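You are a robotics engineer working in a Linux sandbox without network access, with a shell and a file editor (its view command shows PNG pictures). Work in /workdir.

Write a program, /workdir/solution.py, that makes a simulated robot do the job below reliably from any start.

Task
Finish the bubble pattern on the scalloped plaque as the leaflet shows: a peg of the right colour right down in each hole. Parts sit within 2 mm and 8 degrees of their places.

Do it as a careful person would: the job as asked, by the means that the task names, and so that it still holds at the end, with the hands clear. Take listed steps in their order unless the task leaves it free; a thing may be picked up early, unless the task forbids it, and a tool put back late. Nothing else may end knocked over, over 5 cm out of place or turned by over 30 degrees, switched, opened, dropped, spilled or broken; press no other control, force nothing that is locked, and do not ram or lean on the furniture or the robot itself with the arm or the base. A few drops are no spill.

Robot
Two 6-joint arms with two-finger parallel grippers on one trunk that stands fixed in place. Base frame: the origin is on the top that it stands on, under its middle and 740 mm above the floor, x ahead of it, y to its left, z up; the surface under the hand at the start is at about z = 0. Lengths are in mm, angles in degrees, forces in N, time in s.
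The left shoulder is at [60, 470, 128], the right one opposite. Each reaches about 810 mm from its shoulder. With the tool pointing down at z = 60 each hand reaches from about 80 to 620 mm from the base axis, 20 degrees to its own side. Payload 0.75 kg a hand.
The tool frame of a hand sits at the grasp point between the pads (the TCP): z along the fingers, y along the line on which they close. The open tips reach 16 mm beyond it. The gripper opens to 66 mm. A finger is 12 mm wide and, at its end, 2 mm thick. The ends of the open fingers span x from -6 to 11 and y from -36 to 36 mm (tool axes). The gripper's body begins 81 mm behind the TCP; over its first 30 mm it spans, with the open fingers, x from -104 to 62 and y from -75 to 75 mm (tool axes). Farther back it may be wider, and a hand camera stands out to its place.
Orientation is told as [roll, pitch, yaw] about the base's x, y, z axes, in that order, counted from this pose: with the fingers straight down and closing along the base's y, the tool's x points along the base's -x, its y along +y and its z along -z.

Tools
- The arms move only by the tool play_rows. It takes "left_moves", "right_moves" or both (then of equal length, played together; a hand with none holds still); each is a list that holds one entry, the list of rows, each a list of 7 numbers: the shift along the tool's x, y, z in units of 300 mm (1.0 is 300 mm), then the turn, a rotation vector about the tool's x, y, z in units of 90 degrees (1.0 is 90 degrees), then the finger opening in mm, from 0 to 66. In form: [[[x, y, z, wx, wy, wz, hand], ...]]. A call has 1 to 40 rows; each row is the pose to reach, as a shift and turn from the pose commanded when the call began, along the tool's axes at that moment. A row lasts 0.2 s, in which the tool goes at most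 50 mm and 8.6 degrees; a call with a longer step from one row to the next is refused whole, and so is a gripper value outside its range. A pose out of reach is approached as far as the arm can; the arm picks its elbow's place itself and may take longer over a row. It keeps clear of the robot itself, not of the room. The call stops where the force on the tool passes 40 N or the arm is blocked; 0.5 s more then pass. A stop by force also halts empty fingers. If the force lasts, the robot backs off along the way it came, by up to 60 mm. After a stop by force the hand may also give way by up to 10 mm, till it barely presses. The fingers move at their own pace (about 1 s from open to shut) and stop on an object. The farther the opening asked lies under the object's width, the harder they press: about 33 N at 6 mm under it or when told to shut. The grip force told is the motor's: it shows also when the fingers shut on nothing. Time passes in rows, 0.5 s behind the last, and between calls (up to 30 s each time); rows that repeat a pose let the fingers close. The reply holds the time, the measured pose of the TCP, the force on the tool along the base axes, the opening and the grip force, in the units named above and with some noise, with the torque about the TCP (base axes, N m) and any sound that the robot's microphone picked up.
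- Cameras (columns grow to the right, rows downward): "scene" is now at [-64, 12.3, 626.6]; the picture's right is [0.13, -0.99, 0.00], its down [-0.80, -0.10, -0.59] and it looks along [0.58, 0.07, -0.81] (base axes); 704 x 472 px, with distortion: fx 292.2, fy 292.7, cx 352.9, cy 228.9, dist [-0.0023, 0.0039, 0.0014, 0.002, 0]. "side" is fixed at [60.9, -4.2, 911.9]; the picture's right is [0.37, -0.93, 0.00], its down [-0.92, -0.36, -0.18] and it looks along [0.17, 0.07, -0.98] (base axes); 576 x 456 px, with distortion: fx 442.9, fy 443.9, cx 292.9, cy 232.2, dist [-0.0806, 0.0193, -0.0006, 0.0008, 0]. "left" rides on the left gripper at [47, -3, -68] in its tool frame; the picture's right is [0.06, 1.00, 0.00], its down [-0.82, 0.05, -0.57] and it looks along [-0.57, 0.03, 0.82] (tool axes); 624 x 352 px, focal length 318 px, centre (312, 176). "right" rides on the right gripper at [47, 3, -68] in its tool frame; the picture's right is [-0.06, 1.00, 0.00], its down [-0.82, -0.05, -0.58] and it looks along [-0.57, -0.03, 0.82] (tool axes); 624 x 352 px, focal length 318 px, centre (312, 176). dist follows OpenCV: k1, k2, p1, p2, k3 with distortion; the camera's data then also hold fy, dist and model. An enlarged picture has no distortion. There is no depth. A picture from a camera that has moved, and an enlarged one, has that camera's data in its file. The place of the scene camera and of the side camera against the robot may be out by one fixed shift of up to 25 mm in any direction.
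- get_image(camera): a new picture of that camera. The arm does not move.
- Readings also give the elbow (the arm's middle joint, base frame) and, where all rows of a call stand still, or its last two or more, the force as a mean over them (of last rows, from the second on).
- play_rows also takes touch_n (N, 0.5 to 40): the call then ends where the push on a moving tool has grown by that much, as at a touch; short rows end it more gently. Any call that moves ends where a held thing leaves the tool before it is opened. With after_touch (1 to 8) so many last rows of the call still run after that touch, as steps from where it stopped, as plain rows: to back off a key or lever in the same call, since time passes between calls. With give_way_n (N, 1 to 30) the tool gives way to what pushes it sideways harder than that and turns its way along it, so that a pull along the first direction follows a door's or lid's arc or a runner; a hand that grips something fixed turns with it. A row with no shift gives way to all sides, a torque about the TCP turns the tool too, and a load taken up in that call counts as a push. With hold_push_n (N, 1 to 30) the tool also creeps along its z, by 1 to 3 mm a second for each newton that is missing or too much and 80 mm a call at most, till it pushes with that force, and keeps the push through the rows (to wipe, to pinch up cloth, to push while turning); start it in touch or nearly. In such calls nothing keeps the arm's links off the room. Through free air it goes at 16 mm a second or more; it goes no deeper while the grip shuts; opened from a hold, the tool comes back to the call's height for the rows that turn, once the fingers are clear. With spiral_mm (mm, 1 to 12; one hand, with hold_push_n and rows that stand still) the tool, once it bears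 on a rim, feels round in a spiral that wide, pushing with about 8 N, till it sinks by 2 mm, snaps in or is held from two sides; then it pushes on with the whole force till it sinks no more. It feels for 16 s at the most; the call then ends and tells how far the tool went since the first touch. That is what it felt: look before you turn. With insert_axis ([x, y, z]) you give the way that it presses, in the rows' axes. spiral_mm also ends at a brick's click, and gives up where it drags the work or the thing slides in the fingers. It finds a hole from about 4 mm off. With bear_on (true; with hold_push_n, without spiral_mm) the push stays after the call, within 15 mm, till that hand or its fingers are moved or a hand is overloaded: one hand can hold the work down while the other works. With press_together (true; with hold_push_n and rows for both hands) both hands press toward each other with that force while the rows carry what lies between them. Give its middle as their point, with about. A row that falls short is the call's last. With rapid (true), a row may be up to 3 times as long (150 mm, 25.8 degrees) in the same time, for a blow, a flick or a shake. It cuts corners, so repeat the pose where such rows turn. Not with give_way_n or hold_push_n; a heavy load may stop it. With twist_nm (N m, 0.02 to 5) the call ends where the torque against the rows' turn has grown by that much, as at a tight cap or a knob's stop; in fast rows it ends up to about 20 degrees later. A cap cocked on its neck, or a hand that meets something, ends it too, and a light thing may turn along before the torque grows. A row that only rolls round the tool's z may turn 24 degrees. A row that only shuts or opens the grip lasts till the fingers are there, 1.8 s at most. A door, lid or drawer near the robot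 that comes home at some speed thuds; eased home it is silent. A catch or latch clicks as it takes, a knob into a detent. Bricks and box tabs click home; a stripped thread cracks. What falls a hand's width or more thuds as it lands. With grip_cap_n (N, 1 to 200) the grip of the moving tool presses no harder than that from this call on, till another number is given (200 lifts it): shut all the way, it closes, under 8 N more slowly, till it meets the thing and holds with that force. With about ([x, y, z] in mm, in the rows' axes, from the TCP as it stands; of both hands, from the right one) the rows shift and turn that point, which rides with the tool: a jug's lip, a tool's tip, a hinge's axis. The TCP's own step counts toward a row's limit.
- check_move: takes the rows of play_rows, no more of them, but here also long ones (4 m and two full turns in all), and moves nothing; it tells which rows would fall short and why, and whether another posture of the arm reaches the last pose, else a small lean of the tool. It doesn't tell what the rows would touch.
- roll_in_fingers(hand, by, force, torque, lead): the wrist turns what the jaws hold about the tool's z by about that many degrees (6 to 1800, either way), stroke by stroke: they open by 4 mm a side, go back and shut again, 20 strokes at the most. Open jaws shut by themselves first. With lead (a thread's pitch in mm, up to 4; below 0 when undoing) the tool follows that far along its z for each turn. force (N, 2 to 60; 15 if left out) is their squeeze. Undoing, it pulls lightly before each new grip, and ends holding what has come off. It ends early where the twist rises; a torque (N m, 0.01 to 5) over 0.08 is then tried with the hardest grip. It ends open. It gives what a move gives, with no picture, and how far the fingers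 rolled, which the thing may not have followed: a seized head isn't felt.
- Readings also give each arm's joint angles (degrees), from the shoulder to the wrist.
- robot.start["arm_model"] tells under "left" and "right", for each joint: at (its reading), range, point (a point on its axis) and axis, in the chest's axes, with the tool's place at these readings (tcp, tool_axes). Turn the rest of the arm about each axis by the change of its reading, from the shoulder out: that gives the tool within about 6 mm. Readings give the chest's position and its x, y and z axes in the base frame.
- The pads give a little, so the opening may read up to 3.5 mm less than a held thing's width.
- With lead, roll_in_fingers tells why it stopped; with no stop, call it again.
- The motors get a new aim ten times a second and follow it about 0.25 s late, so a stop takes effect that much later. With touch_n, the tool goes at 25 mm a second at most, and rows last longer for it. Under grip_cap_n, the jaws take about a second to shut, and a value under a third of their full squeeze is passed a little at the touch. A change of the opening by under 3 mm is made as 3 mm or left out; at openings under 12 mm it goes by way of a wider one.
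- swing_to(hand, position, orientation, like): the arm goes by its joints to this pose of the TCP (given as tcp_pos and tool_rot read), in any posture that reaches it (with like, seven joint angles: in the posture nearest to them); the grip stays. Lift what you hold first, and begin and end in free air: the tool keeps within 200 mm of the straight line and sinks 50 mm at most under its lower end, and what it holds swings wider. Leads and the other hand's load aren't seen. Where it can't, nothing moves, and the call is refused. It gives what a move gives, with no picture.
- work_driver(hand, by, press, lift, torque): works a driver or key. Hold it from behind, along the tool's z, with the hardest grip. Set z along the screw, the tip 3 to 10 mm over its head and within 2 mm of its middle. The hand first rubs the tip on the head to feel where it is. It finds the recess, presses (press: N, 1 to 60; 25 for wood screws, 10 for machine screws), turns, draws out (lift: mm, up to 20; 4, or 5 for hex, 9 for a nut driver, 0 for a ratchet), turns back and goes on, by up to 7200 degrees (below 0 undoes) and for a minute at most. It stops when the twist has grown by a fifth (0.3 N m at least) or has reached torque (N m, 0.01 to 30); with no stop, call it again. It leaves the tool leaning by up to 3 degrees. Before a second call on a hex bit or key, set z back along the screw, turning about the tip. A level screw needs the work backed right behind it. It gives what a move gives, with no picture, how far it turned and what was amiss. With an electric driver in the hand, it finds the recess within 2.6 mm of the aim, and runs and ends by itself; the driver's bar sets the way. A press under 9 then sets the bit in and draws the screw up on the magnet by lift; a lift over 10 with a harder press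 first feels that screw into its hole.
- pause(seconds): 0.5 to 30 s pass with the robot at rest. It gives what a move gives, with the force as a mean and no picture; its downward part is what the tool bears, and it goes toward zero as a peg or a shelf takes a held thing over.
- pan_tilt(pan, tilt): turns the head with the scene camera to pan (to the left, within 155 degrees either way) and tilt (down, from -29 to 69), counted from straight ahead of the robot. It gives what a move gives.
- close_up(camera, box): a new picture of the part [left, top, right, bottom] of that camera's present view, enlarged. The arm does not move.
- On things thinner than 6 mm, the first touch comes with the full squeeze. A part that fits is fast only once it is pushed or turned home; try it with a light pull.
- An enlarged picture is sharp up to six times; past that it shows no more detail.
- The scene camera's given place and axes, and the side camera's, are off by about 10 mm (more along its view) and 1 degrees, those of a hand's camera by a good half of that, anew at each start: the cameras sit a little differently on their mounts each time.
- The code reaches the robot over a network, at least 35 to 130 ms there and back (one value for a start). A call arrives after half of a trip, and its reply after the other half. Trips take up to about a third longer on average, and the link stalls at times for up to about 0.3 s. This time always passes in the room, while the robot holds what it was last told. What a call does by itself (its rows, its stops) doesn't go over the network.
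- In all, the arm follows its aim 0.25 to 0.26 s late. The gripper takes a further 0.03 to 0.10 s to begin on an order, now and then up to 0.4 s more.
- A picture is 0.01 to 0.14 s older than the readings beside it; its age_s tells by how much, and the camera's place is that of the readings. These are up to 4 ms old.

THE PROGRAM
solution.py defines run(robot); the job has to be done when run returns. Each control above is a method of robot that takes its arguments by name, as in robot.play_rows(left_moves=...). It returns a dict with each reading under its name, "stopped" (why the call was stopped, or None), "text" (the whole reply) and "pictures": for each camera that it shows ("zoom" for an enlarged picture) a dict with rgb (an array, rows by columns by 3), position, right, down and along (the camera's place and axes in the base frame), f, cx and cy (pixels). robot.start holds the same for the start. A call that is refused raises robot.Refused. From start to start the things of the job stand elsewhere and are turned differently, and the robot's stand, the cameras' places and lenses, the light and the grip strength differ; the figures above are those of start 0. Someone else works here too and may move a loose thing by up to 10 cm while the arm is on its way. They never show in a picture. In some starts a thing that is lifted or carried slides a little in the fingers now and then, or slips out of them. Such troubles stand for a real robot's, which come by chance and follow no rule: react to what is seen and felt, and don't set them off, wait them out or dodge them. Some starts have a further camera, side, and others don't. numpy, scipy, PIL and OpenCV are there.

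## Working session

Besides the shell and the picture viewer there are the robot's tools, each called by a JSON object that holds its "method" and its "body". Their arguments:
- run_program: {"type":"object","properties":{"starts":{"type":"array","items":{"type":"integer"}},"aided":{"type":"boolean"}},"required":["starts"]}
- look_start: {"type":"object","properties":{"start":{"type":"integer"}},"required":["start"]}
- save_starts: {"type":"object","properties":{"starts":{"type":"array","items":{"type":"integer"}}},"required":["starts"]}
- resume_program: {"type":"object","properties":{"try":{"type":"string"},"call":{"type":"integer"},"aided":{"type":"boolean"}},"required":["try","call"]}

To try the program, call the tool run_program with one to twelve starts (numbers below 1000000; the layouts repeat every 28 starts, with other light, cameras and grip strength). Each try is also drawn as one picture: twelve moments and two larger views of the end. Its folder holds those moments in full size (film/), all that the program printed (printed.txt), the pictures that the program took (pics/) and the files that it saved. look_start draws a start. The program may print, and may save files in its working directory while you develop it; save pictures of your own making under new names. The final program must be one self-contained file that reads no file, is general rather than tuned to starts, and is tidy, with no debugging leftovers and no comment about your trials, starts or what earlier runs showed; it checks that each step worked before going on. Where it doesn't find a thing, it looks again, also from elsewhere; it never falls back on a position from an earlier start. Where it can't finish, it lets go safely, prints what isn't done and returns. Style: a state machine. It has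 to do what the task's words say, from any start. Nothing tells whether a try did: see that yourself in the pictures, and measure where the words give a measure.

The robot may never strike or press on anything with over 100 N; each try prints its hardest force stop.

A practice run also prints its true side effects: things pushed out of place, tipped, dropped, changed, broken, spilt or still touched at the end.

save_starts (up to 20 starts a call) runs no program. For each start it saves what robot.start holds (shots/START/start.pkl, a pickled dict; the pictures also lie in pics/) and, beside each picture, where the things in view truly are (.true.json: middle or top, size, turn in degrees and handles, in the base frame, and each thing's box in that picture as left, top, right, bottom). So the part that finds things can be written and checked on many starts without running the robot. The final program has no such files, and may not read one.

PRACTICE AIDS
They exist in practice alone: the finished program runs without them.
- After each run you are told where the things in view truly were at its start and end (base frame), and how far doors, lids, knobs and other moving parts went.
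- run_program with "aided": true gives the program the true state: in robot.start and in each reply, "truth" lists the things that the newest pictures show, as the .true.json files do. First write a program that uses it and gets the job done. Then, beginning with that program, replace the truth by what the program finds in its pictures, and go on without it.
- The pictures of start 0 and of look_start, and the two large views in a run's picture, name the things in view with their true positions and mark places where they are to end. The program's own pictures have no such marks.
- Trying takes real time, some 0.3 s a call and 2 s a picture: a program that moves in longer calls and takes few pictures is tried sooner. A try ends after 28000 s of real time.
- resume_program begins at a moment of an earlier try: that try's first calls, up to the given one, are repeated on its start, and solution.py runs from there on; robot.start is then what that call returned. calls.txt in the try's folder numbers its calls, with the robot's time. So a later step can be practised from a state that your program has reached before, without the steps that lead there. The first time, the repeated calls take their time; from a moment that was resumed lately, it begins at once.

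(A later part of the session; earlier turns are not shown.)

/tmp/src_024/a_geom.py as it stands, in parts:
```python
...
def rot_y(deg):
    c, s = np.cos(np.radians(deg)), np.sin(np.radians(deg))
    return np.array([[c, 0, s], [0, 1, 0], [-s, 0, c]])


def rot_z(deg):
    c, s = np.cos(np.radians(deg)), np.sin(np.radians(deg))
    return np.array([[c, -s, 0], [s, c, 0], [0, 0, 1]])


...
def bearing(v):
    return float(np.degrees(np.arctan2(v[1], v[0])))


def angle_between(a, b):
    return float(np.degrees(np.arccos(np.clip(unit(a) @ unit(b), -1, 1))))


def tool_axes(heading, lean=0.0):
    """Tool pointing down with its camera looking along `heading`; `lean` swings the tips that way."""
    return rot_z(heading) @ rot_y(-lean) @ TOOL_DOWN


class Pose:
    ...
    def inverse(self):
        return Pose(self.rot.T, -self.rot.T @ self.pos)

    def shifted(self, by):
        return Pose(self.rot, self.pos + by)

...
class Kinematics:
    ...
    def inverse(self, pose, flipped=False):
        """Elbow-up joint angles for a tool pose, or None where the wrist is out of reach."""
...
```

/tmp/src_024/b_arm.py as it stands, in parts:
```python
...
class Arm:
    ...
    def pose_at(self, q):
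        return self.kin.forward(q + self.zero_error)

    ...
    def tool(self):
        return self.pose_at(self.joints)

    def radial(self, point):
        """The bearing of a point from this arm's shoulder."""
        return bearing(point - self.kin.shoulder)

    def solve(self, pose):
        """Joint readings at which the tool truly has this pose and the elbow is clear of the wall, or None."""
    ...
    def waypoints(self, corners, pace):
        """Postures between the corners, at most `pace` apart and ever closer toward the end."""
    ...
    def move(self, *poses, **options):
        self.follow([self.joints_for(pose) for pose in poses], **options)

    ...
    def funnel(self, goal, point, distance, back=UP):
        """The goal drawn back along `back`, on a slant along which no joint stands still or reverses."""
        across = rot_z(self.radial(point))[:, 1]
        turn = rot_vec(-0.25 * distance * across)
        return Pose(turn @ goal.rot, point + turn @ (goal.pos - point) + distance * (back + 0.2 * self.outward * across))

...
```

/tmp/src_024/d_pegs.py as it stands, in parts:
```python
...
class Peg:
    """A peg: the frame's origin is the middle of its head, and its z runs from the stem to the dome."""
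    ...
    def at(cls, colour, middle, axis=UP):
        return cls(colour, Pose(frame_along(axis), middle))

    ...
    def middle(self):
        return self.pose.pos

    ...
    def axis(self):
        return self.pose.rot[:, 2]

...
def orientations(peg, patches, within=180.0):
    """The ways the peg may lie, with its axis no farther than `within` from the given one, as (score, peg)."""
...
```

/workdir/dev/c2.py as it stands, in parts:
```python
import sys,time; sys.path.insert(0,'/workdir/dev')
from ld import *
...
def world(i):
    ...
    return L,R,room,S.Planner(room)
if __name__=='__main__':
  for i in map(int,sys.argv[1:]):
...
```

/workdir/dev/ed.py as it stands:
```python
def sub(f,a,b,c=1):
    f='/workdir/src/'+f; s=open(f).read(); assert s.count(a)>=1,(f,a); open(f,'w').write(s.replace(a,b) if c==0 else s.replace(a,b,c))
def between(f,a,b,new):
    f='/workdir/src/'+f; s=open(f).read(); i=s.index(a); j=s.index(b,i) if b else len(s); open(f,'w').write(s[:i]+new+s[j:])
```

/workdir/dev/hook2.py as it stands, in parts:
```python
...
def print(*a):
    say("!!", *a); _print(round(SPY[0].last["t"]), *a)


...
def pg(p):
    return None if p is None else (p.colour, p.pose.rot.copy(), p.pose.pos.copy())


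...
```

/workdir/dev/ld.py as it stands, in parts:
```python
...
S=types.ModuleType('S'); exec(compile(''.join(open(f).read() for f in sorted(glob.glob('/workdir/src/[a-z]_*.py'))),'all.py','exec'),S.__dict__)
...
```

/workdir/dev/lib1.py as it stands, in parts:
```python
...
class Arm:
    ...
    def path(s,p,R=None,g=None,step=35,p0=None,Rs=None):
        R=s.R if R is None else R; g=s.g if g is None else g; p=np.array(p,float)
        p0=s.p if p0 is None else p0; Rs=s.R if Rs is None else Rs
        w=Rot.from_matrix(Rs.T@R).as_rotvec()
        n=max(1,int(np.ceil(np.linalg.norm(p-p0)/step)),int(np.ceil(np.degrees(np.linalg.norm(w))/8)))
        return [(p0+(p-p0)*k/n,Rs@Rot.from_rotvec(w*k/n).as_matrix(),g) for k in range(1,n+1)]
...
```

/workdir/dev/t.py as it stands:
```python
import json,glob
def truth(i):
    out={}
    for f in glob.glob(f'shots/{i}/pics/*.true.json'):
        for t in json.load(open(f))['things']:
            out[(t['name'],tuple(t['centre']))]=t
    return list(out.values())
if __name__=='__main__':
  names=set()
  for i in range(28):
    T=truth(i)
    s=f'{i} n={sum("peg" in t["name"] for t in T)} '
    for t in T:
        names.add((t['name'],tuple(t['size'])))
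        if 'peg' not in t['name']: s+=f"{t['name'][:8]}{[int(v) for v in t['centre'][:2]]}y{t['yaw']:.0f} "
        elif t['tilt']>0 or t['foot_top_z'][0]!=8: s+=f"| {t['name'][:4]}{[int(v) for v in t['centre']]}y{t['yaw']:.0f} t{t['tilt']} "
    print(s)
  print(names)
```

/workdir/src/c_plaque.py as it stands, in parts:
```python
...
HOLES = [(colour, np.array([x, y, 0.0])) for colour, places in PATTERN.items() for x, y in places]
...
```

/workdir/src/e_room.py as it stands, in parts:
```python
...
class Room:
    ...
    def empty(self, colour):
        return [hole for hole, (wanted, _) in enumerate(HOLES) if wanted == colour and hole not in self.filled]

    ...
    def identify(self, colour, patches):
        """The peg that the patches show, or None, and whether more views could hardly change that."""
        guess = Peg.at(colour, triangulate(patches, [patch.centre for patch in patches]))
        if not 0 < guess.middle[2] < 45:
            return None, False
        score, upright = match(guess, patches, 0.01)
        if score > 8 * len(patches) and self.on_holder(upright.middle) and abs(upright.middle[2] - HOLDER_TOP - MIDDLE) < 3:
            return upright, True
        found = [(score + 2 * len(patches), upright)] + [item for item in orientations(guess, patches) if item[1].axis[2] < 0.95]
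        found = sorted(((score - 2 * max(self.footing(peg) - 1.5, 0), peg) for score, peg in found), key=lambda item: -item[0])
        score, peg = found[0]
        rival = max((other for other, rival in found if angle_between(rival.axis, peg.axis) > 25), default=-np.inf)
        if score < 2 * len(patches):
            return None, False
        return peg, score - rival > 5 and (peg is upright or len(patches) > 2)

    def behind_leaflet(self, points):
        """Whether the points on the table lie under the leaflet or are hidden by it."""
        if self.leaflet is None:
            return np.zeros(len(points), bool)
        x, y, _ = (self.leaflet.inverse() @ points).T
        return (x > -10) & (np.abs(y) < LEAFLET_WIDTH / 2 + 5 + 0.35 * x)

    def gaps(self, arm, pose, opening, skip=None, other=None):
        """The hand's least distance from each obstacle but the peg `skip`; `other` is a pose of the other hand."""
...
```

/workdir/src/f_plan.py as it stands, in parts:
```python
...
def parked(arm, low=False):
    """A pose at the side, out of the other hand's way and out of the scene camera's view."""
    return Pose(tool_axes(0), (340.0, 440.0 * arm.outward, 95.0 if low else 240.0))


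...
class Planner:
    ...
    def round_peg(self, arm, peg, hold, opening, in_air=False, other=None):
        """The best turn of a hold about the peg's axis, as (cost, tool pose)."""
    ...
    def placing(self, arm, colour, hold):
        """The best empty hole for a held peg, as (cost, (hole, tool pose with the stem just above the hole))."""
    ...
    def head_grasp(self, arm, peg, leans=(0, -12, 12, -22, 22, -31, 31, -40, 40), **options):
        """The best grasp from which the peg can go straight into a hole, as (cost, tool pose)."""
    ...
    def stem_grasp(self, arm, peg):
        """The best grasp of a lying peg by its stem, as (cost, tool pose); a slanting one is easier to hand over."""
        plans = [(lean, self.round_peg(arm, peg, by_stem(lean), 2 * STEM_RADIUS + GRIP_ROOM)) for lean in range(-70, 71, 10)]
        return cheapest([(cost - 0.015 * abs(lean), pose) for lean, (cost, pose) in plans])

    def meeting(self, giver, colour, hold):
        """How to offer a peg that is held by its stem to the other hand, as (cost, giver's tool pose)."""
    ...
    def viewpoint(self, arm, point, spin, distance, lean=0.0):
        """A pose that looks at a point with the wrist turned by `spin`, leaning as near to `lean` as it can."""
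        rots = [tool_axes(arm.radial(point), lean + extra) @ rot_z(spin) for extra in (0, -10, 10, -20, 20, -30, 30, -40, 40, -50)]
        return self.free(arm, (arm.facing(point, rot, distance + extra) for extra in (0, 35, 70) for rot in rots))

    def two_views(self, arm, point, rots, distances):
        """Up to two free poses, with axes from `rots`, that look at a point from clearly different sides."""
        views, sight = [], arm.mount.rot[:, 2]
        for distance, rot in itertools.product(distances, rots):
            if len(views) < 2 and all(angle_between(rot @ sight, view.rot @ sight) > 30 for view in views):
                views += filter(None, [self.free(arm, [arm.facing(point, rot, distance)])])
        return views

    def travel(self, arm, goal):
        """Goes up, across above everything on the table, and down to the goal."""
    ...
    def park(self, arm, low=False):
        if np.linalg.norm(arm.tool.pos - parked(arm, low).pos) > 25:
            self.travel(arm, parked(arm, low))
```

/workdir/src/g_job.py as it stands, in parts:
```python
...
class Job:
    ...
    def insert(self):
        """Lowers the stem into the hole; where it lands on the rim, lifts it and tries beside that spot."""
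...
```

```bash
cd /workdir; cat > /tmp/e.py <<'E'
import sys; sys.path.insert(0,'/workdir/dev')
from ed import *
sub('e_room.py','''        found = [(score + 2 * len(patches), upright)] + [item for item in orientations(guess, patches) if item[1].axis[2] < 0.95]
''','''        lying = [(fit, peg) for fit, peg in orientations(guess, patches) if peg.axis[2] < 0.6]
        found = [(score + 2 * len(patches), upright)] + lying
''')
E
python3 /tmp/e.py
cat > dev/mc.py <<'E'
import sys,time,collections; sys.path.insert(0,'/workdir/dev')
from c2 import *
class Fail(Exception): pass
def run(seed,verbose=False,fixed=None):
    rng=np.random.default_rng(seed); i=int(rng.integers(28)) if fixed is None else fixed[0]; L,R,room,P=world(i)
    low=[99.,None]
    def follow(arm,postures,**kw):
        for q in arm.waypoints([arm.joints,*postures],25):
            g=room.gaps(arm,arm.pose_at(q),arm.opening,skip[0])
            if g.min()<low[0]: low[:]=[g.min(),(stage[0],int(g.argmin())-len(g) if g.argmin()>3+len(room.holders)+1 else int(g.argmin()),arm.pose_at(q).pos.round())]
        arm.joints=postures[-1]; arm.width=arm.opening
    for a in (L,R):
        a.follow=(lambda a: lambda p,**k: follow(a,p))(a); a.aim_known=True
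        a.zero_error=rng.normal(0,1,6)*[1,.5,.5,3,1.2,1.2]; a.joints=a.solve(S.parked(a)); a.width=66
    stage=['']; skip=[None]
    col=rng.choice(list(S.PATTERN)); 
    room.filled={h for h,(c,_) in enumerate(S.HOLES) if list(S.PATTERN).index(c)<list(S.PATTERN).index(col)}|set(rng.permutation(room.empty(col))[:rng.integers(3)].tolist())
    room.loose=[p for p in room.loose if p.colour=='yellow' or list(S.PATTERN).index(p.colour)>=list(S.PATTERN).index(col)]
    while fixed is None:
        xy=np.array([rng.uniform(-40,440),rng.uniform(-410,400),0])
        tilt=rng.choice([0,90,110,151,180],p=[.3,.2,.2,.25,.05]); ax=S.rot_z(rng.uniform(0,360))@S.rot_y(tilt)[:,2]
        peg=S.Peg.at(col,xy,ax); peg=S.Peg.at(col,xy-S.UP*peg.lowest,ax)
        d=np.hypot(*(xy-room.plaque.pos)[:2])
        if d<122 or np.hypot(*xy[:2])<75 or any(np.hypot(*(xy-a.kin.shoulder)[:2])<124 for a in(L,R)) or room.behind_leaflet(xy[None]+[20,0,0])[0]: continue
        if any((np.abs(f.inverse()@xy)[:2]<h+15).all() for f,h in room.holders) or any(np.linalg.norm((p.middle-xy)[:2])<30 for p in room.loose): continue
        break
    else:
        col,xy,tilt=fixed[1],np.array([*fixed[2],0.]),fixed[3]; ax=S.rot_z(rng.uniform(0,360))@S.rot_y(tilt)[:,2]; room.filled=set()
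        peg=S.Peg.at(col,xy,ax); peg=S.Peg.at(col,xy-S.UP*peg.lowest,ax); room.loose=[p for p in room.loose if np.linalg.norm((p.middle-xy)[:2])>20]
    room.loose.append(peg); skip[0]=peg
    arm=min((L,R),key=lambda a:np.linalg.norm(peg.middle-a.kin.shoulder)); desc=f'{seed} L{i} {col} {peg.middle.round()} t{tilt}@{S.bearing(ax):.0f} {arm.side}'
    try:
        stage[0]='view'; n=0
        for spin,lean in S.PEG_VIEWS if hasattr(S,'PEG_VIEWS') else ((-55,0),(55,0),(0,18),(140,-10),(-140,-10)):
            v=P.viewpoint(arm,peg.middle,spin,160,lean)
            if v is not None and n<3: P.travel(arm,v); n+=1
        if n<2: raise Fail('views')
        stage[0]='grasp'; cost,pose=P.head_grasp(arm,peg); stem=cost>5 and peg.axis[2]<0.35
        if stem:
            c2,p2=P.stem_grasp(arm,peg)
            if p2 is None and np.isfinite(cost): desc+=' (head possible)'
            cost,pose=c2,p2
        if not np.isfinite(cost): raise Fail('grasp'+(' stem' if stem else ''))
        desc+=f" {'stem' if stem else 'head'} c{cost:.1f} lean{S.angle_between(pose.rot[:,2],-peg.axis):.0f}"
        arm.opening=2*(S.STEM_RADIUS if stem else peg.radius)+12
        P.travel(arm,arm.funnel(pose,peg.middle,26)); arm.move(arm.funnel(pose,peg.middle,12)); arm.move(pose); held=pose.inverse()@peg.pose
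        arm.opening-=13; room.loose.remove(peg); stage[0]='lift'; arm.move(arm.tool.shifted(13*S.UP))
        if stem:
            stage[0]='meet'; cost,offer=P.meeting(arm,col,held.inverse())
            if offer is None or not np.isfinite(cost): raise Fail('meet')
            P.travel(arm,offer); pg=S.Peg(col,arm.tool@held); t=arm.partner
            cost,pose=P.head_grasp(t,pg,in_air=True)
            if not np.isfinite(cost): raise Fail('take')
            stage[0]='tview'
            vs=P.two_views(t,pg.middle,[pose.rot@S.rot_z(s)@S.rot_y(tl) for tl in (0,-20,20) for s in (-45,45,0,-90,90)],(170,200,240))
            if len(vs)<2: raise Fail('taker views %d'%len(vs))
            for v in vs: P.travel(t,v)
            stage[0]='take'; back=-pose.rot[:,2]; t.opening=2*pg.radius+12
            P.travel(t,t.funnel(pose,pg.middle,26,back).shifted(40*back)); t.move(t.funnel(pose,pg.middle,26,back)); t.move(pose); held=pose.inverse()@pg.pose; t.opening-=13; t.width=t.opening
            stage[0]='leave'; arm.opening=24; arm.move(arm.tool.shifted(-40*arm.tool.rot[:,2])); arm=t; P.park(arm.partner)
        stage[0]='inspect'
        pose=P.round_peg(arm,S.Peg.at(col,np.array([245.,80*arm.outward,95.])),held.inverse(),arm.width)[1]
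        if pose is None: raise Fail('show')
        P.travel(arm,pose); h=arm.partner; h.opening=66; m=(arm.tool@held).pos
        vs=P.two_views(h,m,[S.tool_axes(h.radial(m)+tn,ln) for tn in (-35,35,-20,20,-50,50) for ln in (42,32,52)],(200,230,260,290,330))
        if len(vs)<2: raise Fail('helper views %d'%len(vs))
        for v in vs: P.travel(h,v)
        P.park(h)
        stage[0]='place'; cost,pl=P.placing(arm,col,held.inverse())
        if pl is None: raise Fail('place')
        e=room.plaque@S.HOLES[pl[0]][1]
        P.travel(arm,arm.funnel(pl[1],e,22)); arm.move(arm.funnel(pl[1],e,9)); arm.move(pl[1]); P.park(arm)
    except (Fail,S.Trouble) as e:
        print('FAIL',desc,stage[0],e); return 'fail '+stage[0]
    if low[0]<0 or verbose: print('  low',desc,round(low[0],1),low[1])
    return 'ok'
if __name__=='__main__':
    if sys.argv[1]=='fixed':
        for f in [(14,'blue',(176,-401),0),(20,'blue',(156,-389),0),(12,'green',(77,-15),0),(6,'blue',(-40,-176),0),(12,'blue',(-6,-337),0),(0,'pink',(253,-57),151),(21,'blue',(86,-273),151)]:
            for s in range(3): run(s,True,f)
    else: print(collections.Counter(run(s) for s in range(int(sys.argv[1]),int(sys.argv[2]))))
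E
python3 dev/mc.py fixed; (OMP_NUM_THREADS=1 python3 dev/mc.py 0 120 > /tmp/a.txt & OMP_NUM_THREADS=1 python3 dev/mc.py 120 240 > /tmp/b.txt; wait); cat /tmp/a.txt /tmp/b.txt
```

```text
  low 0 L14 blue [ 176. -401.   15.] t0@0 right head c1.8 lean31 0.3 ('inspect', -2, array([250., 141., 147.]))
  low 1 L14 blue [ 176. -401.   15.] t0@0 right head c1.8 lean31 0.9 ('inspect', -2, array([265., 122., 156.]))
  low 2 L14 blue [ 176. -401.   15.] t0@0 right head c1.8 lean31 0.3 ('inspect', -2, array([250., 141., 147.]))
  low 0 L20 blue [ 156. -389.   15.] t0@0 right head c4.9 lean31 1.5 ('grasp', -1, array([ 164., -384.,   26.]))
  low 1 L20 blue [ 156. -389.   15.] t0@0 right head c4.9 lean31 -0.0 ('inspect', -2, array([265., 121., 149.]))
  low 2 L20 blue [ 156. -389.   15.] t0@0 right head c4.9 lean31 1.5 ('grasp', -1, array([ 164., -384.,   26.]))
  low 0 L12 green [ 77. -15.  15.] t0@0 right head c0.7 lean12 0.7 ('grasp', -1, array([105.,   8.,  85.]))
  low 1 L12 green [ 77. -15.  15.] t0@0 right head c0.6 lean12 -1.2 ('inspect', -2, array([315., 119., 156.]))
  low 2 L12 green [ 77. -15.  15.] t0@0 right head c0.7 lean12 0.7 ('grasp', -1, array([105.,   8.,  85.]))
  low 0 L6 blue [ -40. -176.   15.] t0@0 right head c-0.5 lean0 -0.6 ('inspect', -2, array([251.,  57., 140.]))
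  low 1 L6 blue [ -40. -176.   15.] t0@0 right head c-0.6 lean0 -0.6 ('inspect', -2, array([251.,  57., 140.]))
  low 2 L6 blue [ -40. -176.   15.] t0@0 right head c-0.6 lean0 -0.6 ('inspect', -2, array([251.,  57., 140.]))
  low 0 L12 blue [  -6. -337.   15.] t0@0 right head c2.5 lean40 -8.1 ('inspect', -1, array([  87., -139.,  101.]))
  low 1 L12 blue [  -6. -337.   15.] t0@0 right head c2.6 lean40 -8.1 ('inspect', -1, array([  87., -139.,  101.]))
  low 2 L12 blue [  -6. -337.   15.] t0@0 right head c2.5 lean40 -8.1 ('inspect', -1, array([  87., -139.,  101.]))
  low 0 L0 pink [253. -57.  11.] t151@-49 right stem c-0.2 lean150 -0.1 ('inspect', -2, array([ 264., -120.,  156.]))
  low 1 L0 pink [253. -57.  11.] t151@109 right stem c-0.3 lean150 -10.2 ('leave', 5, array([337., -49., 155.]))
  low 2 L0 pink [253. -57.  11.] t151@152 right stem c-0.2 lean150 -10.2 ('leave', 5, array([337., -49., 155.]))
  low 0 L21 blue [  86. -273.   10.] t151@-49 right stem c0.6 lean140 1.1 ('inspect', -2, array([245., -79., 149.]))
  low 1 L21 blue [  86. -273.   10.] t151@109 right stem c0.1 lean120 -26.2 ('take', 5, array([344.,  70., 166.]))
  low 2 L21 blue [  86. -273.   10.] t151@152 right stem c0.2 lean130 -20.8 ('take', 5, array([341.,  72., 182.]))
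  low 0 L23 green [ -26. -309.   10.] t110@-127 right stem c0.1 lean110 -2.4 ('inspect', -2, array([ 270., -115.,  156.]))
  low 1 L13 green [ 178. -301.   10.] t90@73 right stem c9.8 lean110 -1.2 ('grasp', -1, array([ 182., -320.,   34.]))
  low 2 L23 red [264. 374.   8.] t110@141 left stem c-0.9 lean110 -0.3 ('inspect', -2, array([306., 128., 164.]))
  low 5 L18 pink [ -9. 140.  11.] t151@82 left stem c-0.2 lean140 -0.4 ('inspect', -2, array([264., 120., 157.]))
FAIL 6 L12 green [ 60. 278.  10.] t90@-134 left head c4.4 lean40 inspect the right arm has no free way to [114. -73. 142.]
  low 7 L26 green [226. 396.  10.] t151@-136 left stem c0.0 lean150 -7.6 ('leave', 5, array([325.,  55., 149.]))
  low 8 L20 red [270. 328.  15.] t0@0 left head c0.2 lean0 -0.2 ('inspect', -2, array([252., -58., 140.]))
  low 9 L11 pink [ 337. -154.   11.] t151@108 right stem c-0.2 lean150 -1.0 ('inspect', -2, array([ 312., -119.,  157.]))
  low 10 L21 pink [ 408. -293.   11.] t151@50 right stem c0.3 lean150 -7.1 ('leave', 5, array([324., -57., 155.]))
  low 11 L3 blue [130.  69.  15.] t0@0 left head c1.5 lean12 -5.0 ('inspect', -2, array([252., -58., 141.]))
  low 12 L17 red [185. 341.  15.] t0@0 left head c-0.3 lean0 -0.3 ('inspect', -2, array([252., -58., 140.]))
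  low 14 L4 pink [ 203. -225.   12.] t110@-10 right stem c-0.3 lean110 -4.6 ('inspect', -2, array([252., -58., 140.]))
FAIL 15 L26 green [ 242. -209.   10.] t151@93 right stem c-0.3 lean150 inspect the right arm has no free way to [113. -72. 143.]
  low 16 L15 green [ 39. -90.  15.] t0@0 right head c0.3 lean0 -1.1 ('inspect', -2, array([253.,  58., 141.]))
  low 17 L20 pink [232.  84.  15.] t0@0 left head c0.5 lean0 -0.2 ('inspect', -2, array([252., -58., 140.]))
  low 18 L25 red [-28. 188.   8.] t110@-135 left stem c-0.9 lean110 -5.8 ('inspect', -2, array([256.,  59., 142.]))
  low 22 L21 red [343. -69.  15.] t0@0 right head c0.2 lean0 -0.4 ('inspect', -2, array([253.,  59., 141.]))
  low 23 L1 green [147.  28.  10.] t110@-135 left stem c-0.9 lean110 -1.1 ('inspect', -2, array([252.,  57., 141.]))
  low 24 L10 red [ -20. -141.    8.] t90@63 right stem c0.7 lean110 -5.2 ('inspect', -2, array([252., -57., 141.]))
  low 25 L14 blue [220.  73.  10.] t151@100 left stem c-0.4 lean150 -5.8 ('leave', 4, array([325.,  55., 149.]))
  low 27 L0 green [130. 200.  15.] t0@0 left head c-0.5 lean0 -0.6 ('inspect', -2, array([252., -57., 140.]))
  low 30 L2 blue [ 384. -284.   11.] t110@34 right stem c-0.4 lean110 -2.5 ('take', 4, array([342.,  58., 214.]))
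  low 32 L24 blue [72. 82. 10.] t151@3 left stem c-0.1 lean150 -17.0 ('leave', 4, array([337.,  49., 155.]))
  low 34 L1 blue [440. 328.  15.] t0@0 left head c2.0 lean12 -2.7 ('inspect', -2, array([220., -22., 141.]))
  low 35 L2 red [ 286. -281.    8.] t90@120 right stem c0.6 lean110 -7.2 ('leave', 4, array([279., -42., 134.]))
  low 36 L10 blue [  94. -249.   10.] t90@97 right stem c3.4 lean110 -1.2 ('inspect', -2, array([252., -57., 141.]))
  low 37 L4 green [  52. -181.   10.] t151@23 right stem c-0.0 lean150 -0.8 ('leave', 4, array([271., -54., 106.]))
  low 38 L6 red [ 65. 265.   8.] t110@-135 left stem c-0.4 lean110 -0.7 ('inspect', -2, array([251.,  56., 148.]))
  low 39 L27 green [ 17. 281.  15.] t0@0 left head c0.1 lean0 -1.4 ('inspect', -2, array([252., -57., 141.]))
  low 40 L15 green [ 61. 219.  10.] t151@62 left stem c-0.3 lean150 -0.2 ('leave', 5, array([330.,  53., 150.]))
  low 41 L18 pink [428. 342.  15.] t0@0 left head c0.3 lean0 -0.7 ('inspect', -2, array([252., -57., 140.]))
FAIL 43 L14 green [ -38. -160.    9.] t180@-58 right stem c0.0 lean180 meet take
  low 44 L18 blue [-31. 236.  10.] t151@-171 left stem c-0.2 lean150 -1.8 ('leave', 4, array([264.,  57., 105.]))
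  low 45 L25 green [185. 247.  10.] t151@-133 left stem c-0.2 lean150 -7.1 ('leave', -14, array([271.,  54., 106.]))
  low 47 L2 green [53. 84. 15.] t0@0 left head c-0.3 lean0 -0.4 ('inspect', -2, array([252., -58., 140.]))
  low 48 L3 red [127. 132.   8.] t151@-94 left stem c-0.4 lean150 -16.4 ('leave', 4, array([277.,  49., 105.]))
  low 50 L21 pink [248. -70.  12.] t90@-106 right stem c0.6 lean110 -7.9 ('take', 5, array([344.,  66., 197.]))
  low 53 L21 blue [ 347. -107.   15.] t0@0 right head c1.3 lean12 -5.5 ('inspect', -2, array([256.,  60., 142.]))
  low 54 L8 blue [ -28. -175.   11.] t110@-17 right stem c-0.8 lean110 -2.3 ('inspect', -2, array([ 270., -115.,  156.]))
  low 56 L10 green [68. 83. 10.] t151@146 left stem c-0.1 lean150 -0.3 ('inspect', -2, array([264., 120., 156.]))
  low 57 L1 green [ 270. -352.   15.] t0@0 right head c-0.3 lean0 -1.1 ('inspect', -2, array([252.,  57., 141.]))
  low 58 L14 red [229. 353.   8.] t151@162 left stem c-0.4 lean150 -5.8 ('leave', 4, array([325.,  55., 149.]))
  low 59 L22 green [  10. -213.   15.] t0@0 right head c0.4 lean12 -1.0 ('inspect', -2, array([315., 119., 156.]))
  low 61 L11 red [ 183. -347.    8.] t151@7 right stem c0.2 lean120 -18.0 ('take', 4, array([341.,  72., 182.]))
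  low 62 L12 green [168. 264.  10.] t110@-54 left stem c-1.0 lean110 -9.8 ('take', 4, array([339., -63., 209.]))
  low 63 L12 green [192. 100.  10.] t110@-121 left stem c-0.8 lean110 -9.8 ('take', 4, array([339., -63., 209.]))
  low 64 L14 pink [231.  50.  11.] t151@-62 left stem c-0.4 lean150 -1.7 ('inspect', -2, array([315., 120., 156.]))
  low 65 L4 blue [ -26. -263.   10.] t151@54 right stem c0.1 lean130 -23.6 ('take', 4, array([345.,  70., 166.]))
  low 66 L26 pink [  29. -204.   12.] t90@95 right stem c5.3 lean110 -2.0 ('inspect', -2, array([ 270., -115.,  157.]))
  low 67 L21 red [ 305. -136.    8.] t90@82 right stem c0.5 lean110 -3.0 ('inspect', -2, array([177., -44., 129.]))
  low 69 L1 green [306. 315.  15.] t0@0 left head c0.0 lean0 -0.6 ('inspect', -2, array([252., -57., 140.]))
  low 70 L18 red [   0. -294.    8.] t90@163 right head c3.9 lean40 -5.2 ('inspect', -2, array([269.,  77., 117.]))
  low 71 L26 red [  37. -132.   15.] t0@0 right head c-0.3 lean0 -3.0 ('inspect', -2, array([252.,  57., 143.]))
  low 72 L26 pink [ 228. -361.   12.] t90@176 right stem c-0.3 lean110 -2.0 ('inspect', -2, array([ 270., -115.,  157.]))
  low 73 L22 red [116. 243.  15.] t0@0 left head c-0.0 lean0 -0.6 ('inspect', -2, array([252., -58., 141.]))
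  low 74 L5 pink [ 393. -328.   15.] t0@0 right head c0.1 lean0 -0.9 ('inspect', -2, array([252.,  57., 140.]))
  low 75 L18 blue [437. 255.  10.] t151@144 left stem c0.4 lean130 -1.5 ('meet', 4, array([252.,  70., 114.]))
  low 76 L15 pink [ -39. -385.   15.] t0@0 right head c4.5 lean40 -7.7 ('inspect', -1, array([  95., -136.,   99.]))
  low 79 L2 pink [273. 339.  15.] t0@0 left head c-0.6 lean0 -0.4 ('inspect', -2, array([252., -58., 140.]))
  low 80 L25 green [104.  27.  10.] t110@-124 left stem c-0.9 lean110 -5.8 ('inspect', -2, array([256.,  59., 142.]))
  low 82 L20 pink [198. 205.  15.] t0@0 left head c0.1 lean0 -0.2 ('inspect', -2, array([252., -58., 140.]))
  low 86 L26 green [259. 292.  10.] t151@75 left stem c-0.2 lean150 -7.6 ('leave', 5, array([325.,  55., 149.]))
  low 87 L17 green [ 151. -375.   15.] t0@0 right head c3.5 lean40 -1.7 ('inspect', -2, array([261.,  82., 106.]))
  low 88 L14 blue [ 92. 329.  11.] t110@-12 left stem c0.6 lean110 -5.7 ('inspect', -2, array([255.,  60., 141.]))
  low 90 L18 red [ 91. 264.  15.] t0@0 left head c0.3 lean0 -0.7 ('inspect', -2, array([252., -57., 140.]))
  low 92 L12 green [ 224. -192.   15.] t0@0 right head c-0.2 lean0 -0.0 ('inspect', -2, array([251.,  58., 140.]))
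  low 94 L1 blue [126.   5.  15.] t0@0 left head c1.1 lean12 -5.4 ('inspect', -2, array([252., -57., 140.]))
  low 95 L12 green [ 88. 189.  10.] t110@143 left stem c-0.9 lean110 -1.2 ('inspect', -2, array([315., 119., 156.]))
  low 96 L23 green [ -13. -171.   10.] t110@129 right stem c-0.9 lean110 -5.3 ('inspect', -2, array([252., -57., 141.]))
  low 97 L3 green [ 414. -403.   15.] t0@0 right head c0.0 lean0 -2.9 ('inspect', -2, array([182.,  69., 124.]))
  low 98 L9 pink [ -27. -185.   15.] t0@0 right head c-0.1 lean0 -1.4 ('inspect', -2, array([252.,  57., 141.]))
FAIL 99 L26 green [128. 348.  10.] t90@-81 left (head possible) grasp grasp stem
  low 101 L8 pink [235. -94.  12.] t90@-125 right stem c5.1 lean110 -0.3 ('inspect', -2, array([ 307., -128.,  165.]))
  low 102 L12 blue [437. 337.  15.] t0@0 left head c0.5 lean0 -1.3 ('inspect', -2, array([252., -57., 141.]))
  low 103 L15 red [  14. -205.   15.] t0@0 right head c0.7 lean12 -2.1 ('inspect', -2, array([270., 116., 156.]))
  low 104 L19 pink [182. 168.  11.] t151@-47 left stem c-0.4 lean150 -5.1 ('leave', 4, array([337.,  49., 155.]))
  low 106 L15 pink [ 85. -71.  15.] t0@0 right head c0.4 lean0 -1.1 ('inspect', -2, array([253.,  58., 141.]))
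FAIL 107 L2 green [ 76. 175.  10.] t151@-42 left stem c-0.2 lean150 meet take
  low 108 L0 pink [  50. -130.   15.] t0@0 right head c0.3 lean0 -1.2 ('inspect', -2, array([252.,  57., 141.]))
  low 110 L16 pink [144. 264.  11.] t151@169 left stem c-0.2 lean150 -12.9 ('leave', 5, array([325.,  55., 149.]))
  low 111 L13 blue [ 411. -163.   11.] t110@-93 right stem c-0.9 lean110 -4.8 ('inspect', -2, array([252., -58., 141.]))
  low 112 L5 blue [ 50. 247.  10.] t180@-85 left stem c0.1 lean180 -8.1 ('leave', 0, array([301.,  58., 146.]))
  low 113 L8 blue [308. 256.  10.] t151@75 left stem c-0.2 lean150 -2.6 ('inspect', -2, array([259.,  81., 105.]))
  low 114 L4 green [438. 260.  15.] t0@0 left head c-0.0 lean0 -0.3 ('inspect', -2, array([252., -58., 140.]))
  low 115 L17 green [ 275. -228.   10.] t90@-37 right head c4.7 lean40 -1.7 ('inspect', -2, array([261.,  82., 106.]))
FAIL 117 L3 pink [366. 128.  12.] t90@171 left (head possible) grasp grasp stem
  low 119 L11 pink [ 133. -307.   15.] t0@0 right head c2.9 lean31 -0.6 ('inspect', -2, array([265., 120., 157.]))
Counter({'ok': 114, 'fail inspect': 2, 'fail meet': 2, 'fail grasp': 2})
  low 120 L9 pink [ 380. -298.   15.] t0@0 right head c-0.1 lean0 -1.4 ('inspect', -2, array([252.,  57., 141.]))
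  low 121 L7 green [ 305. -205.   10.] t110@10 right stem c-0.9 lean110 -2.5 ('inspect', -2, array([176., -44., 129.]))
  low 122 L24 pink [ 202. -209.   12.] t110@37 right stem c-1.0 lean110 -5.4 ('inspect', -2, array([252., -57., 140.]))
  low 123 L0 green [262. 341.  15.] t0@0 left head c-0.3 lean0 -0.6 ('inspect', -2, array([252., -57., 140.]))
  low 124 L24 pink [203. 128.  11.] t151@19 left stem c-0.1 lean150 -17.0 ('leave', 4, array([337.,  49., 155.]))
  low 125 L12 pink [ -14. -190.   15.] t0@0 right head c-0.1 lean0 -0.0 ('inspect', -2, array([251.,  58., 140.]))
  low 127 L14 blue [111.  64.  10.] t90@131 left stem c-0.2 lean110 -1.7 ('inspect', -2, array([315., 120., 156.]))
  low 132 L23 blue [ 58. 205.  15.] t0@0 left head c-0.3 lean0 -1.0 ('inspect', -2, array([252., -57., 141.]))
  low 133 L14 pink [201. 224.  15.] t0@0 left head c2.9 lean12 -3.4 ('inspect', -2, array([177., -44., 129.]))
  low 134 L21 pink [ -15. -187.   12.] t90@31 right stem c0.0 lean110 -1.7 ('inspect', -2, array([ 270., -116.,  156.]))
FAIL 135 L13 green [255. 157.  10.] t151@-3 left stem c-0.2 lean150 meet take
  low 136 L27 blue [314.  73.  15.] t0@0 left head c0.4 lean0 -1.4 ('inspect', -2, array([252., -57., 141.]))
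  low 137 L13 pink [185. 137.  15.] t0@0 left head c0.1 lean0 -0.8 ('inspect', -2, array([252., -58., 141.]))
  low 138 L18 green [  58. -168.   10.] t151@-89 right stem c-0.4 lean150 -2.3 ('inspect', -2, array([ 270., -115.,  155.]))
  low 139 L12 red [ 93. 120.   8.] t180@34 left stem c0.0 lean180 -9.4 ('leave', 0, array([300.,  58., 146.]))
  low 141 L10 green [  81. -288.    9.] t180@105 right stem c0.5 lean150 -2.3 ('inspect', -2, array([ 270., -115.,  156.]))
  low 142 L0 blue [ 91. 267.  15.] t0@0 left head c-0.3 lean0 -0.6 ('inspect', -2, array([252., -57., 140.]))
  low 143 L25 red [93. 54.  8.] t90@-92 left stem c0.5 lean110 -5.8 ('inspect', -2, array([256.,  59., 142.]))
  low 144 L8 pink [ 46. 271.  15.] t0@0 left head c-0.4 lean0 -1.2 ('inspect', -2, array([252., -57., 141.]))
  low 145 L14 green [ 31. 115.  10.] t110@44 left stem c-0.6 lean110 -11.4 ('take', 4, array([343., -67., 194.]))
  low 148 L2 green [367. 371.  15.] t0@0 left head c-0.4 lean0 -0.4 ('inspect', -2, array([252., -58., 140.]))
  low 149 L8 blue [-38. 180.  10.] t90@76 left stem c0.4 lean110 -2.6 ('inspect', -2, array([259.,  81., 105.]))
  low 150 L14 blue [290.  64.  15.] t0@0 left head c2.3 lean12 -4.7 ('inspect', -2, array([252., -58., 141.]))
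  low 151 L20 red [  51. -175.   15.] t0@0 right head c-0.5 lean0 -0.8 ('inspect', -2, array([253.,  58., 141.]))
  low 154 L8 green [369. 193.  15.] t0@0 left head c-0.1 lean0 -1.2 ('inspect', -2, array([252., -57., 141.]))
FAIL 155 L3 red [230. 258.   8.] t90@159 left grasp grasp stem
  low 156 L27 blue [ -36. -131.   15.] t0@0 right head c-0.1 lean0 -0.8 ('inspect', -2, array([251.,  57., 140.]))
  low 157 L1 red [ -16. -124.    8.] t151@-9 right stem c-0.2 lean150 -0.3 ('meet', -1, array([   1., -128.,  102.]))
  low 158 L11 pink [  -5. -239.   11.] t151@-75 right stem c0.4 lean160 -0.5 ('leave', 4, array([332., -55., 163.]))
  low 159 L24 pink [413. 165.  15.] t0@0 left head c0.3 lean0 -1.0 ('inspect', -2, array([252., -57., 140.]))
  low 160 L1 green [334. 372.  15.] t0@0 left head c0.2 lean0 -0.6 ('inspect', -2, array([252., -57., 140.]))
  low 161 L27 red [ 380. -222.    8.] t151@-137 right stem c-0.2 lean140 -10.7 ('leave', 4, array([331., -54., 158.]))
  low 162 L14 blue [155. -10.  10.] t90@139 right stem c0.5 lean110 -0.4 ('inspect', -2, array([255., -61., 142.]))
FAIL 163 L12 pink [ 333. -257.   11.] t151@140 right stem c-0.0 lean150 meet take
  low 164 L15 blue [182. 144.  10.] t151@137 left stem c-0.3 lean150 -0.2 ('leave', 5, array([330.,  53., 150.]))
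  low 165 L16 red [ 51. 229.   8.] t110@16 left stem c-0.8 lean110 -0.5 ('inspect', -2, array([315., 118., 156.]))
  low 166 L25 green [ 149. -215.   10.] t110@-128 right stem c-0.5 lean120 -3.0 ('inspect', -2, array([ 309., -123.,  165.]))
  low 167 L21 blue [ 83. -25.  15.] t0@0 right head c1.8 lean12 -1.4 ('inspect', -2, array([270., 117., 156.]))
  low 169 L25 red [327. 319.   8.] t180@35 left stem c0.0 lean180 -2.1 ('leave', 5, array([303.,  59., 147.]))
  low 170 L22 pink [ 166. -309.   15.] t0@0 right head c1.1 lean22 -3.5 ('inspect', -2, array([310., 123., 164.]))
  low 171 L22 blue [388. 351.  11.] t110@61 left stem c-0.7 lean110 -2.9 ('inspect', -2, array([181.,  69., 123.]))
  low 172 L9 blue [  3. 276.  10.] t151@92 left stem c-0.3 lean150 -2.8 ('leave', -16, array([306.,  60., 149.]))
  low 173 L23 blue [119. 215.  15.] t0@0 left head c-0.3 lean0 -1.0 ('inspect', -2, array([252., -57., 141.]))
  low 174 L9 pink [ 347. -241.   15.] t0@0 right head c0.1 lean0 -1.4 ('inspect', -2, array([252.,  57., 141.]))
  low 176 L6 pink [-6. 86. 15.] t0@0 left head c2.9 lean12 -2.0 ('inspect', -2, array([ 270., -115.,  156.]))
  low 177 L19 red [ 181. -174.    8.] t110@-113 right stem c-1.0 lean110 -0.0 ('inspect', -2, array([ 307., -128.,  165.]))
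  low 178 L15 pink [182. 181.  12.] t110@125 left stem c-1.0 lean110 -2.1 ('inspect', -2, array([270., 116., 156.]))
  low 179 L27 pink [ 249. -404.   11.] t151@-53 right stem c-0.0 lean150 -13.1 ('leave', 4, array([331., -54., 156.]))
FAIL 180 L6 green [ 116. -272.   10.] t90@87 right (head possible) grasp grasp stem
  low 181 L19 pink [423. 220.  15.] t0@0 left head c0.6 lean0 -1.3 ('inspect', -2, array([252., -57., 141.]))
FAIL 182 L21 blue [ -7. 363.  11.] t110@176 left grasp grasp stem
  low 183 L27 pink [337. 149.  11.] t151@-164 left stem c-0.1 lean150 -9.1 ('leave', 4, array([264.,  57., 105.]))
  low 184 L10 blue [232. 205.  11.] t110@-101 left stem c-0.9 lean110 -0.3 ('inspect', -2, array([264., 120., 156.]))
  low 186 L0 green [41. 77. 10.] t151@178 left stem c0.2 lean150 -1.5 ('inspect', -2, array([261.,  82., 106.]))
  low 188 L11 blue [252. 167.  10.] t90@-19 left stem c3.2 lean110 -0.6 ('inspect', -2, array([265., 120., 157.]))
  low 189 L11 red [-13.  76.   8.] t180@-15 left stem c0.9 lean170 -38.0 ('take', 4, array([309., -47., 132.]))
  low 190 L8 green [ 104. -320.   10.] t90@174 right stem c2.2 lean120 -2.3 ('inspect', -2, array([ 270., -115.,  156.]))
  low 193 L17 green [230. 324.  15.] t0@0 left head c-0.1 lean0 -0.3 ('inspect', -2, array([252., -58., 140.]))
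  low 194 L26 pink [258. 105.  15.] t0@0 left head c0.1 lean0 -2.3 ('inspect', -2, array([252., -57., 142.]))
  low 195 L7 blue [ 43. 185.  15.] t0@0 left head c-0.2 lean0 -1.0 ('inspect', -2, array([252., -58., 141.]))
  low 197 L26 pink [ 340. -230.   15.] t0@0 right head c-0.0 lean0 -3.0 ('inspect', -2, array([252.,  57., 143.]))
  low 198 L11 pink [ 52. -83.  15.] t0@0 right head c0.2 lean0 -1.7 ('inspect', -2, array([252.,  57., 141.]))
  low 201 L8 pink [  82. -337.   15.] t0@0 right head c3.2 lean40 -2.6 ('inspect', -2, array([259.,  81., 105.]))
  low 202 L5 red [ 193. -286.    8.] t90@-26 right head c4.8 lean40 -2.8 ('inspect', -2, array([259.,  81., 105.]))
  low 203 L8 pink [289. 193.  15.] t0@0 left head c-0.3 lean0 -1.2 ('inspect', -2, array([252., -57., 141.]))
  low 205 L15 pink [ 371. -265.   12.] t90@173 right stem c5.5 lean110 -0.6 ('grasp', 0, array([ 385., -275.,   21.]))
  low 207 L2 red [  28. -255.   15.] t0@0 right head c2.3 lean22 -0.3 ('inspect', -2, array([307., 128., 165.]))
  low 208 L24 pink [314. 230.  15.] t0@0 left head c-0.1 lean0 -1.0 ('inspect', -2, array([252., -57., 140.]))
  low 209 L19 red [174. 216.  15.] t0@0 left head c0.5 lean0 -1.3 ('inspect', -2, array([252., -57., 141.]))
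  low 210 L7 green [313. -98.   9.] t180@33 right stem c0.1 lean180 -9.4 ('leave', 0, array([329., -51., 146.]))
  low 211 L4 red [ 24. 210.   8.] t180@-3 left stem c0.0 lean180 -8.1 ('leave', 0, array([302.,  58., 146.]))
  low 213 L4 green [403. 363.  15.] t0@0 left head c-0.3 lean0 -0.3 ('inspect', -2, array([252., -58., 140.]))
  low 217 L20 pink [412. 237.  12.] t110@9 left stem c-0.3 lean110 -6.0 ('inspect', -2, array([256.,  59., 142.]))
  low 218 L16 pink [ 153. -285.   11.] t151@77 right stem c-0.0 lean130 -8.4 ('take', 5, array([341.,  50., 183.]))
  low 220 L22 pink [373. 279.  15.] t0@0 left head c0.2 lean0 -0.6 ('inspect', -2, array([252., -58., 141.]))
  low 222 L11 red [71. 54.  8.] t90@122 left stem c2.9 lean130 -29.1 ('take', 4, array([345., -70., 166.]))
FAIL 224 L23 green [  6. 182.  10.] t151@166 left stem c-0.1 lean150 meet take
  low 225 L24 green [105. 327.  10.] t151@-34 left stem c0.0 lean130 -7.2 ('take', 4, array([346., -69., 167.]))
  low 228 L18 green [401. 338.  15.] t0@0 left head c0.2 lean0 -5.5 ('inspect', 4, array([368., 263.,  87.]))
  low 229 L15 pink [ 326. -318.   12.] t90@116 right head c4.6 lean31 -0.3 ('inspect', -2, array([266., 121., 149.]))
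FAIL 230 L16 blue [  -3. -107.   10.] t90@90 right stem c0.2 lean110 inspect the right arm has no free way to [113. -72. 140.]
  low 232 L18 green [ 375. -307.   10.] t151@-113 right stem c0.0 lean150 -6.1 ('leave', 4, array([314., -59., 153.]))
  low 233 L2 blue [-16. 104.  15.] t0@0 left head c-0.0 lean0 -0.4 ('inspect', -2, array([252., -58., 140.]))
FAIL 234 L12 pink [ 216. -390.   11.] t151@-168 right stem c0.0 lean150 meet take
  low 235 L18 red [ 98. 348.   8.] t110@31 left stem c3.6 lean120 -1.9 ('leave', 4, array([270.,  52., 126.]))
  low 236 L15 pink [ 163. -359.   12.] t110@-153 right stem c0.2 lean130 -4.0 ('leave', 5, array([322., -58., 166.]))
FAIL 237 L21 red [-36. -68.   8.] t90@-168 right (head possible) grasp grasp stem
  low 238 L18 red [160. 182.   8.] t151@94 left stem c0.5 lean150 -0.4 ('inspect', -2, array([264., 120., 157.]))
Counter({'ok': 111, 'fail meet': 4, 'fail grasp': 4, 'fail inspect': 1})
```

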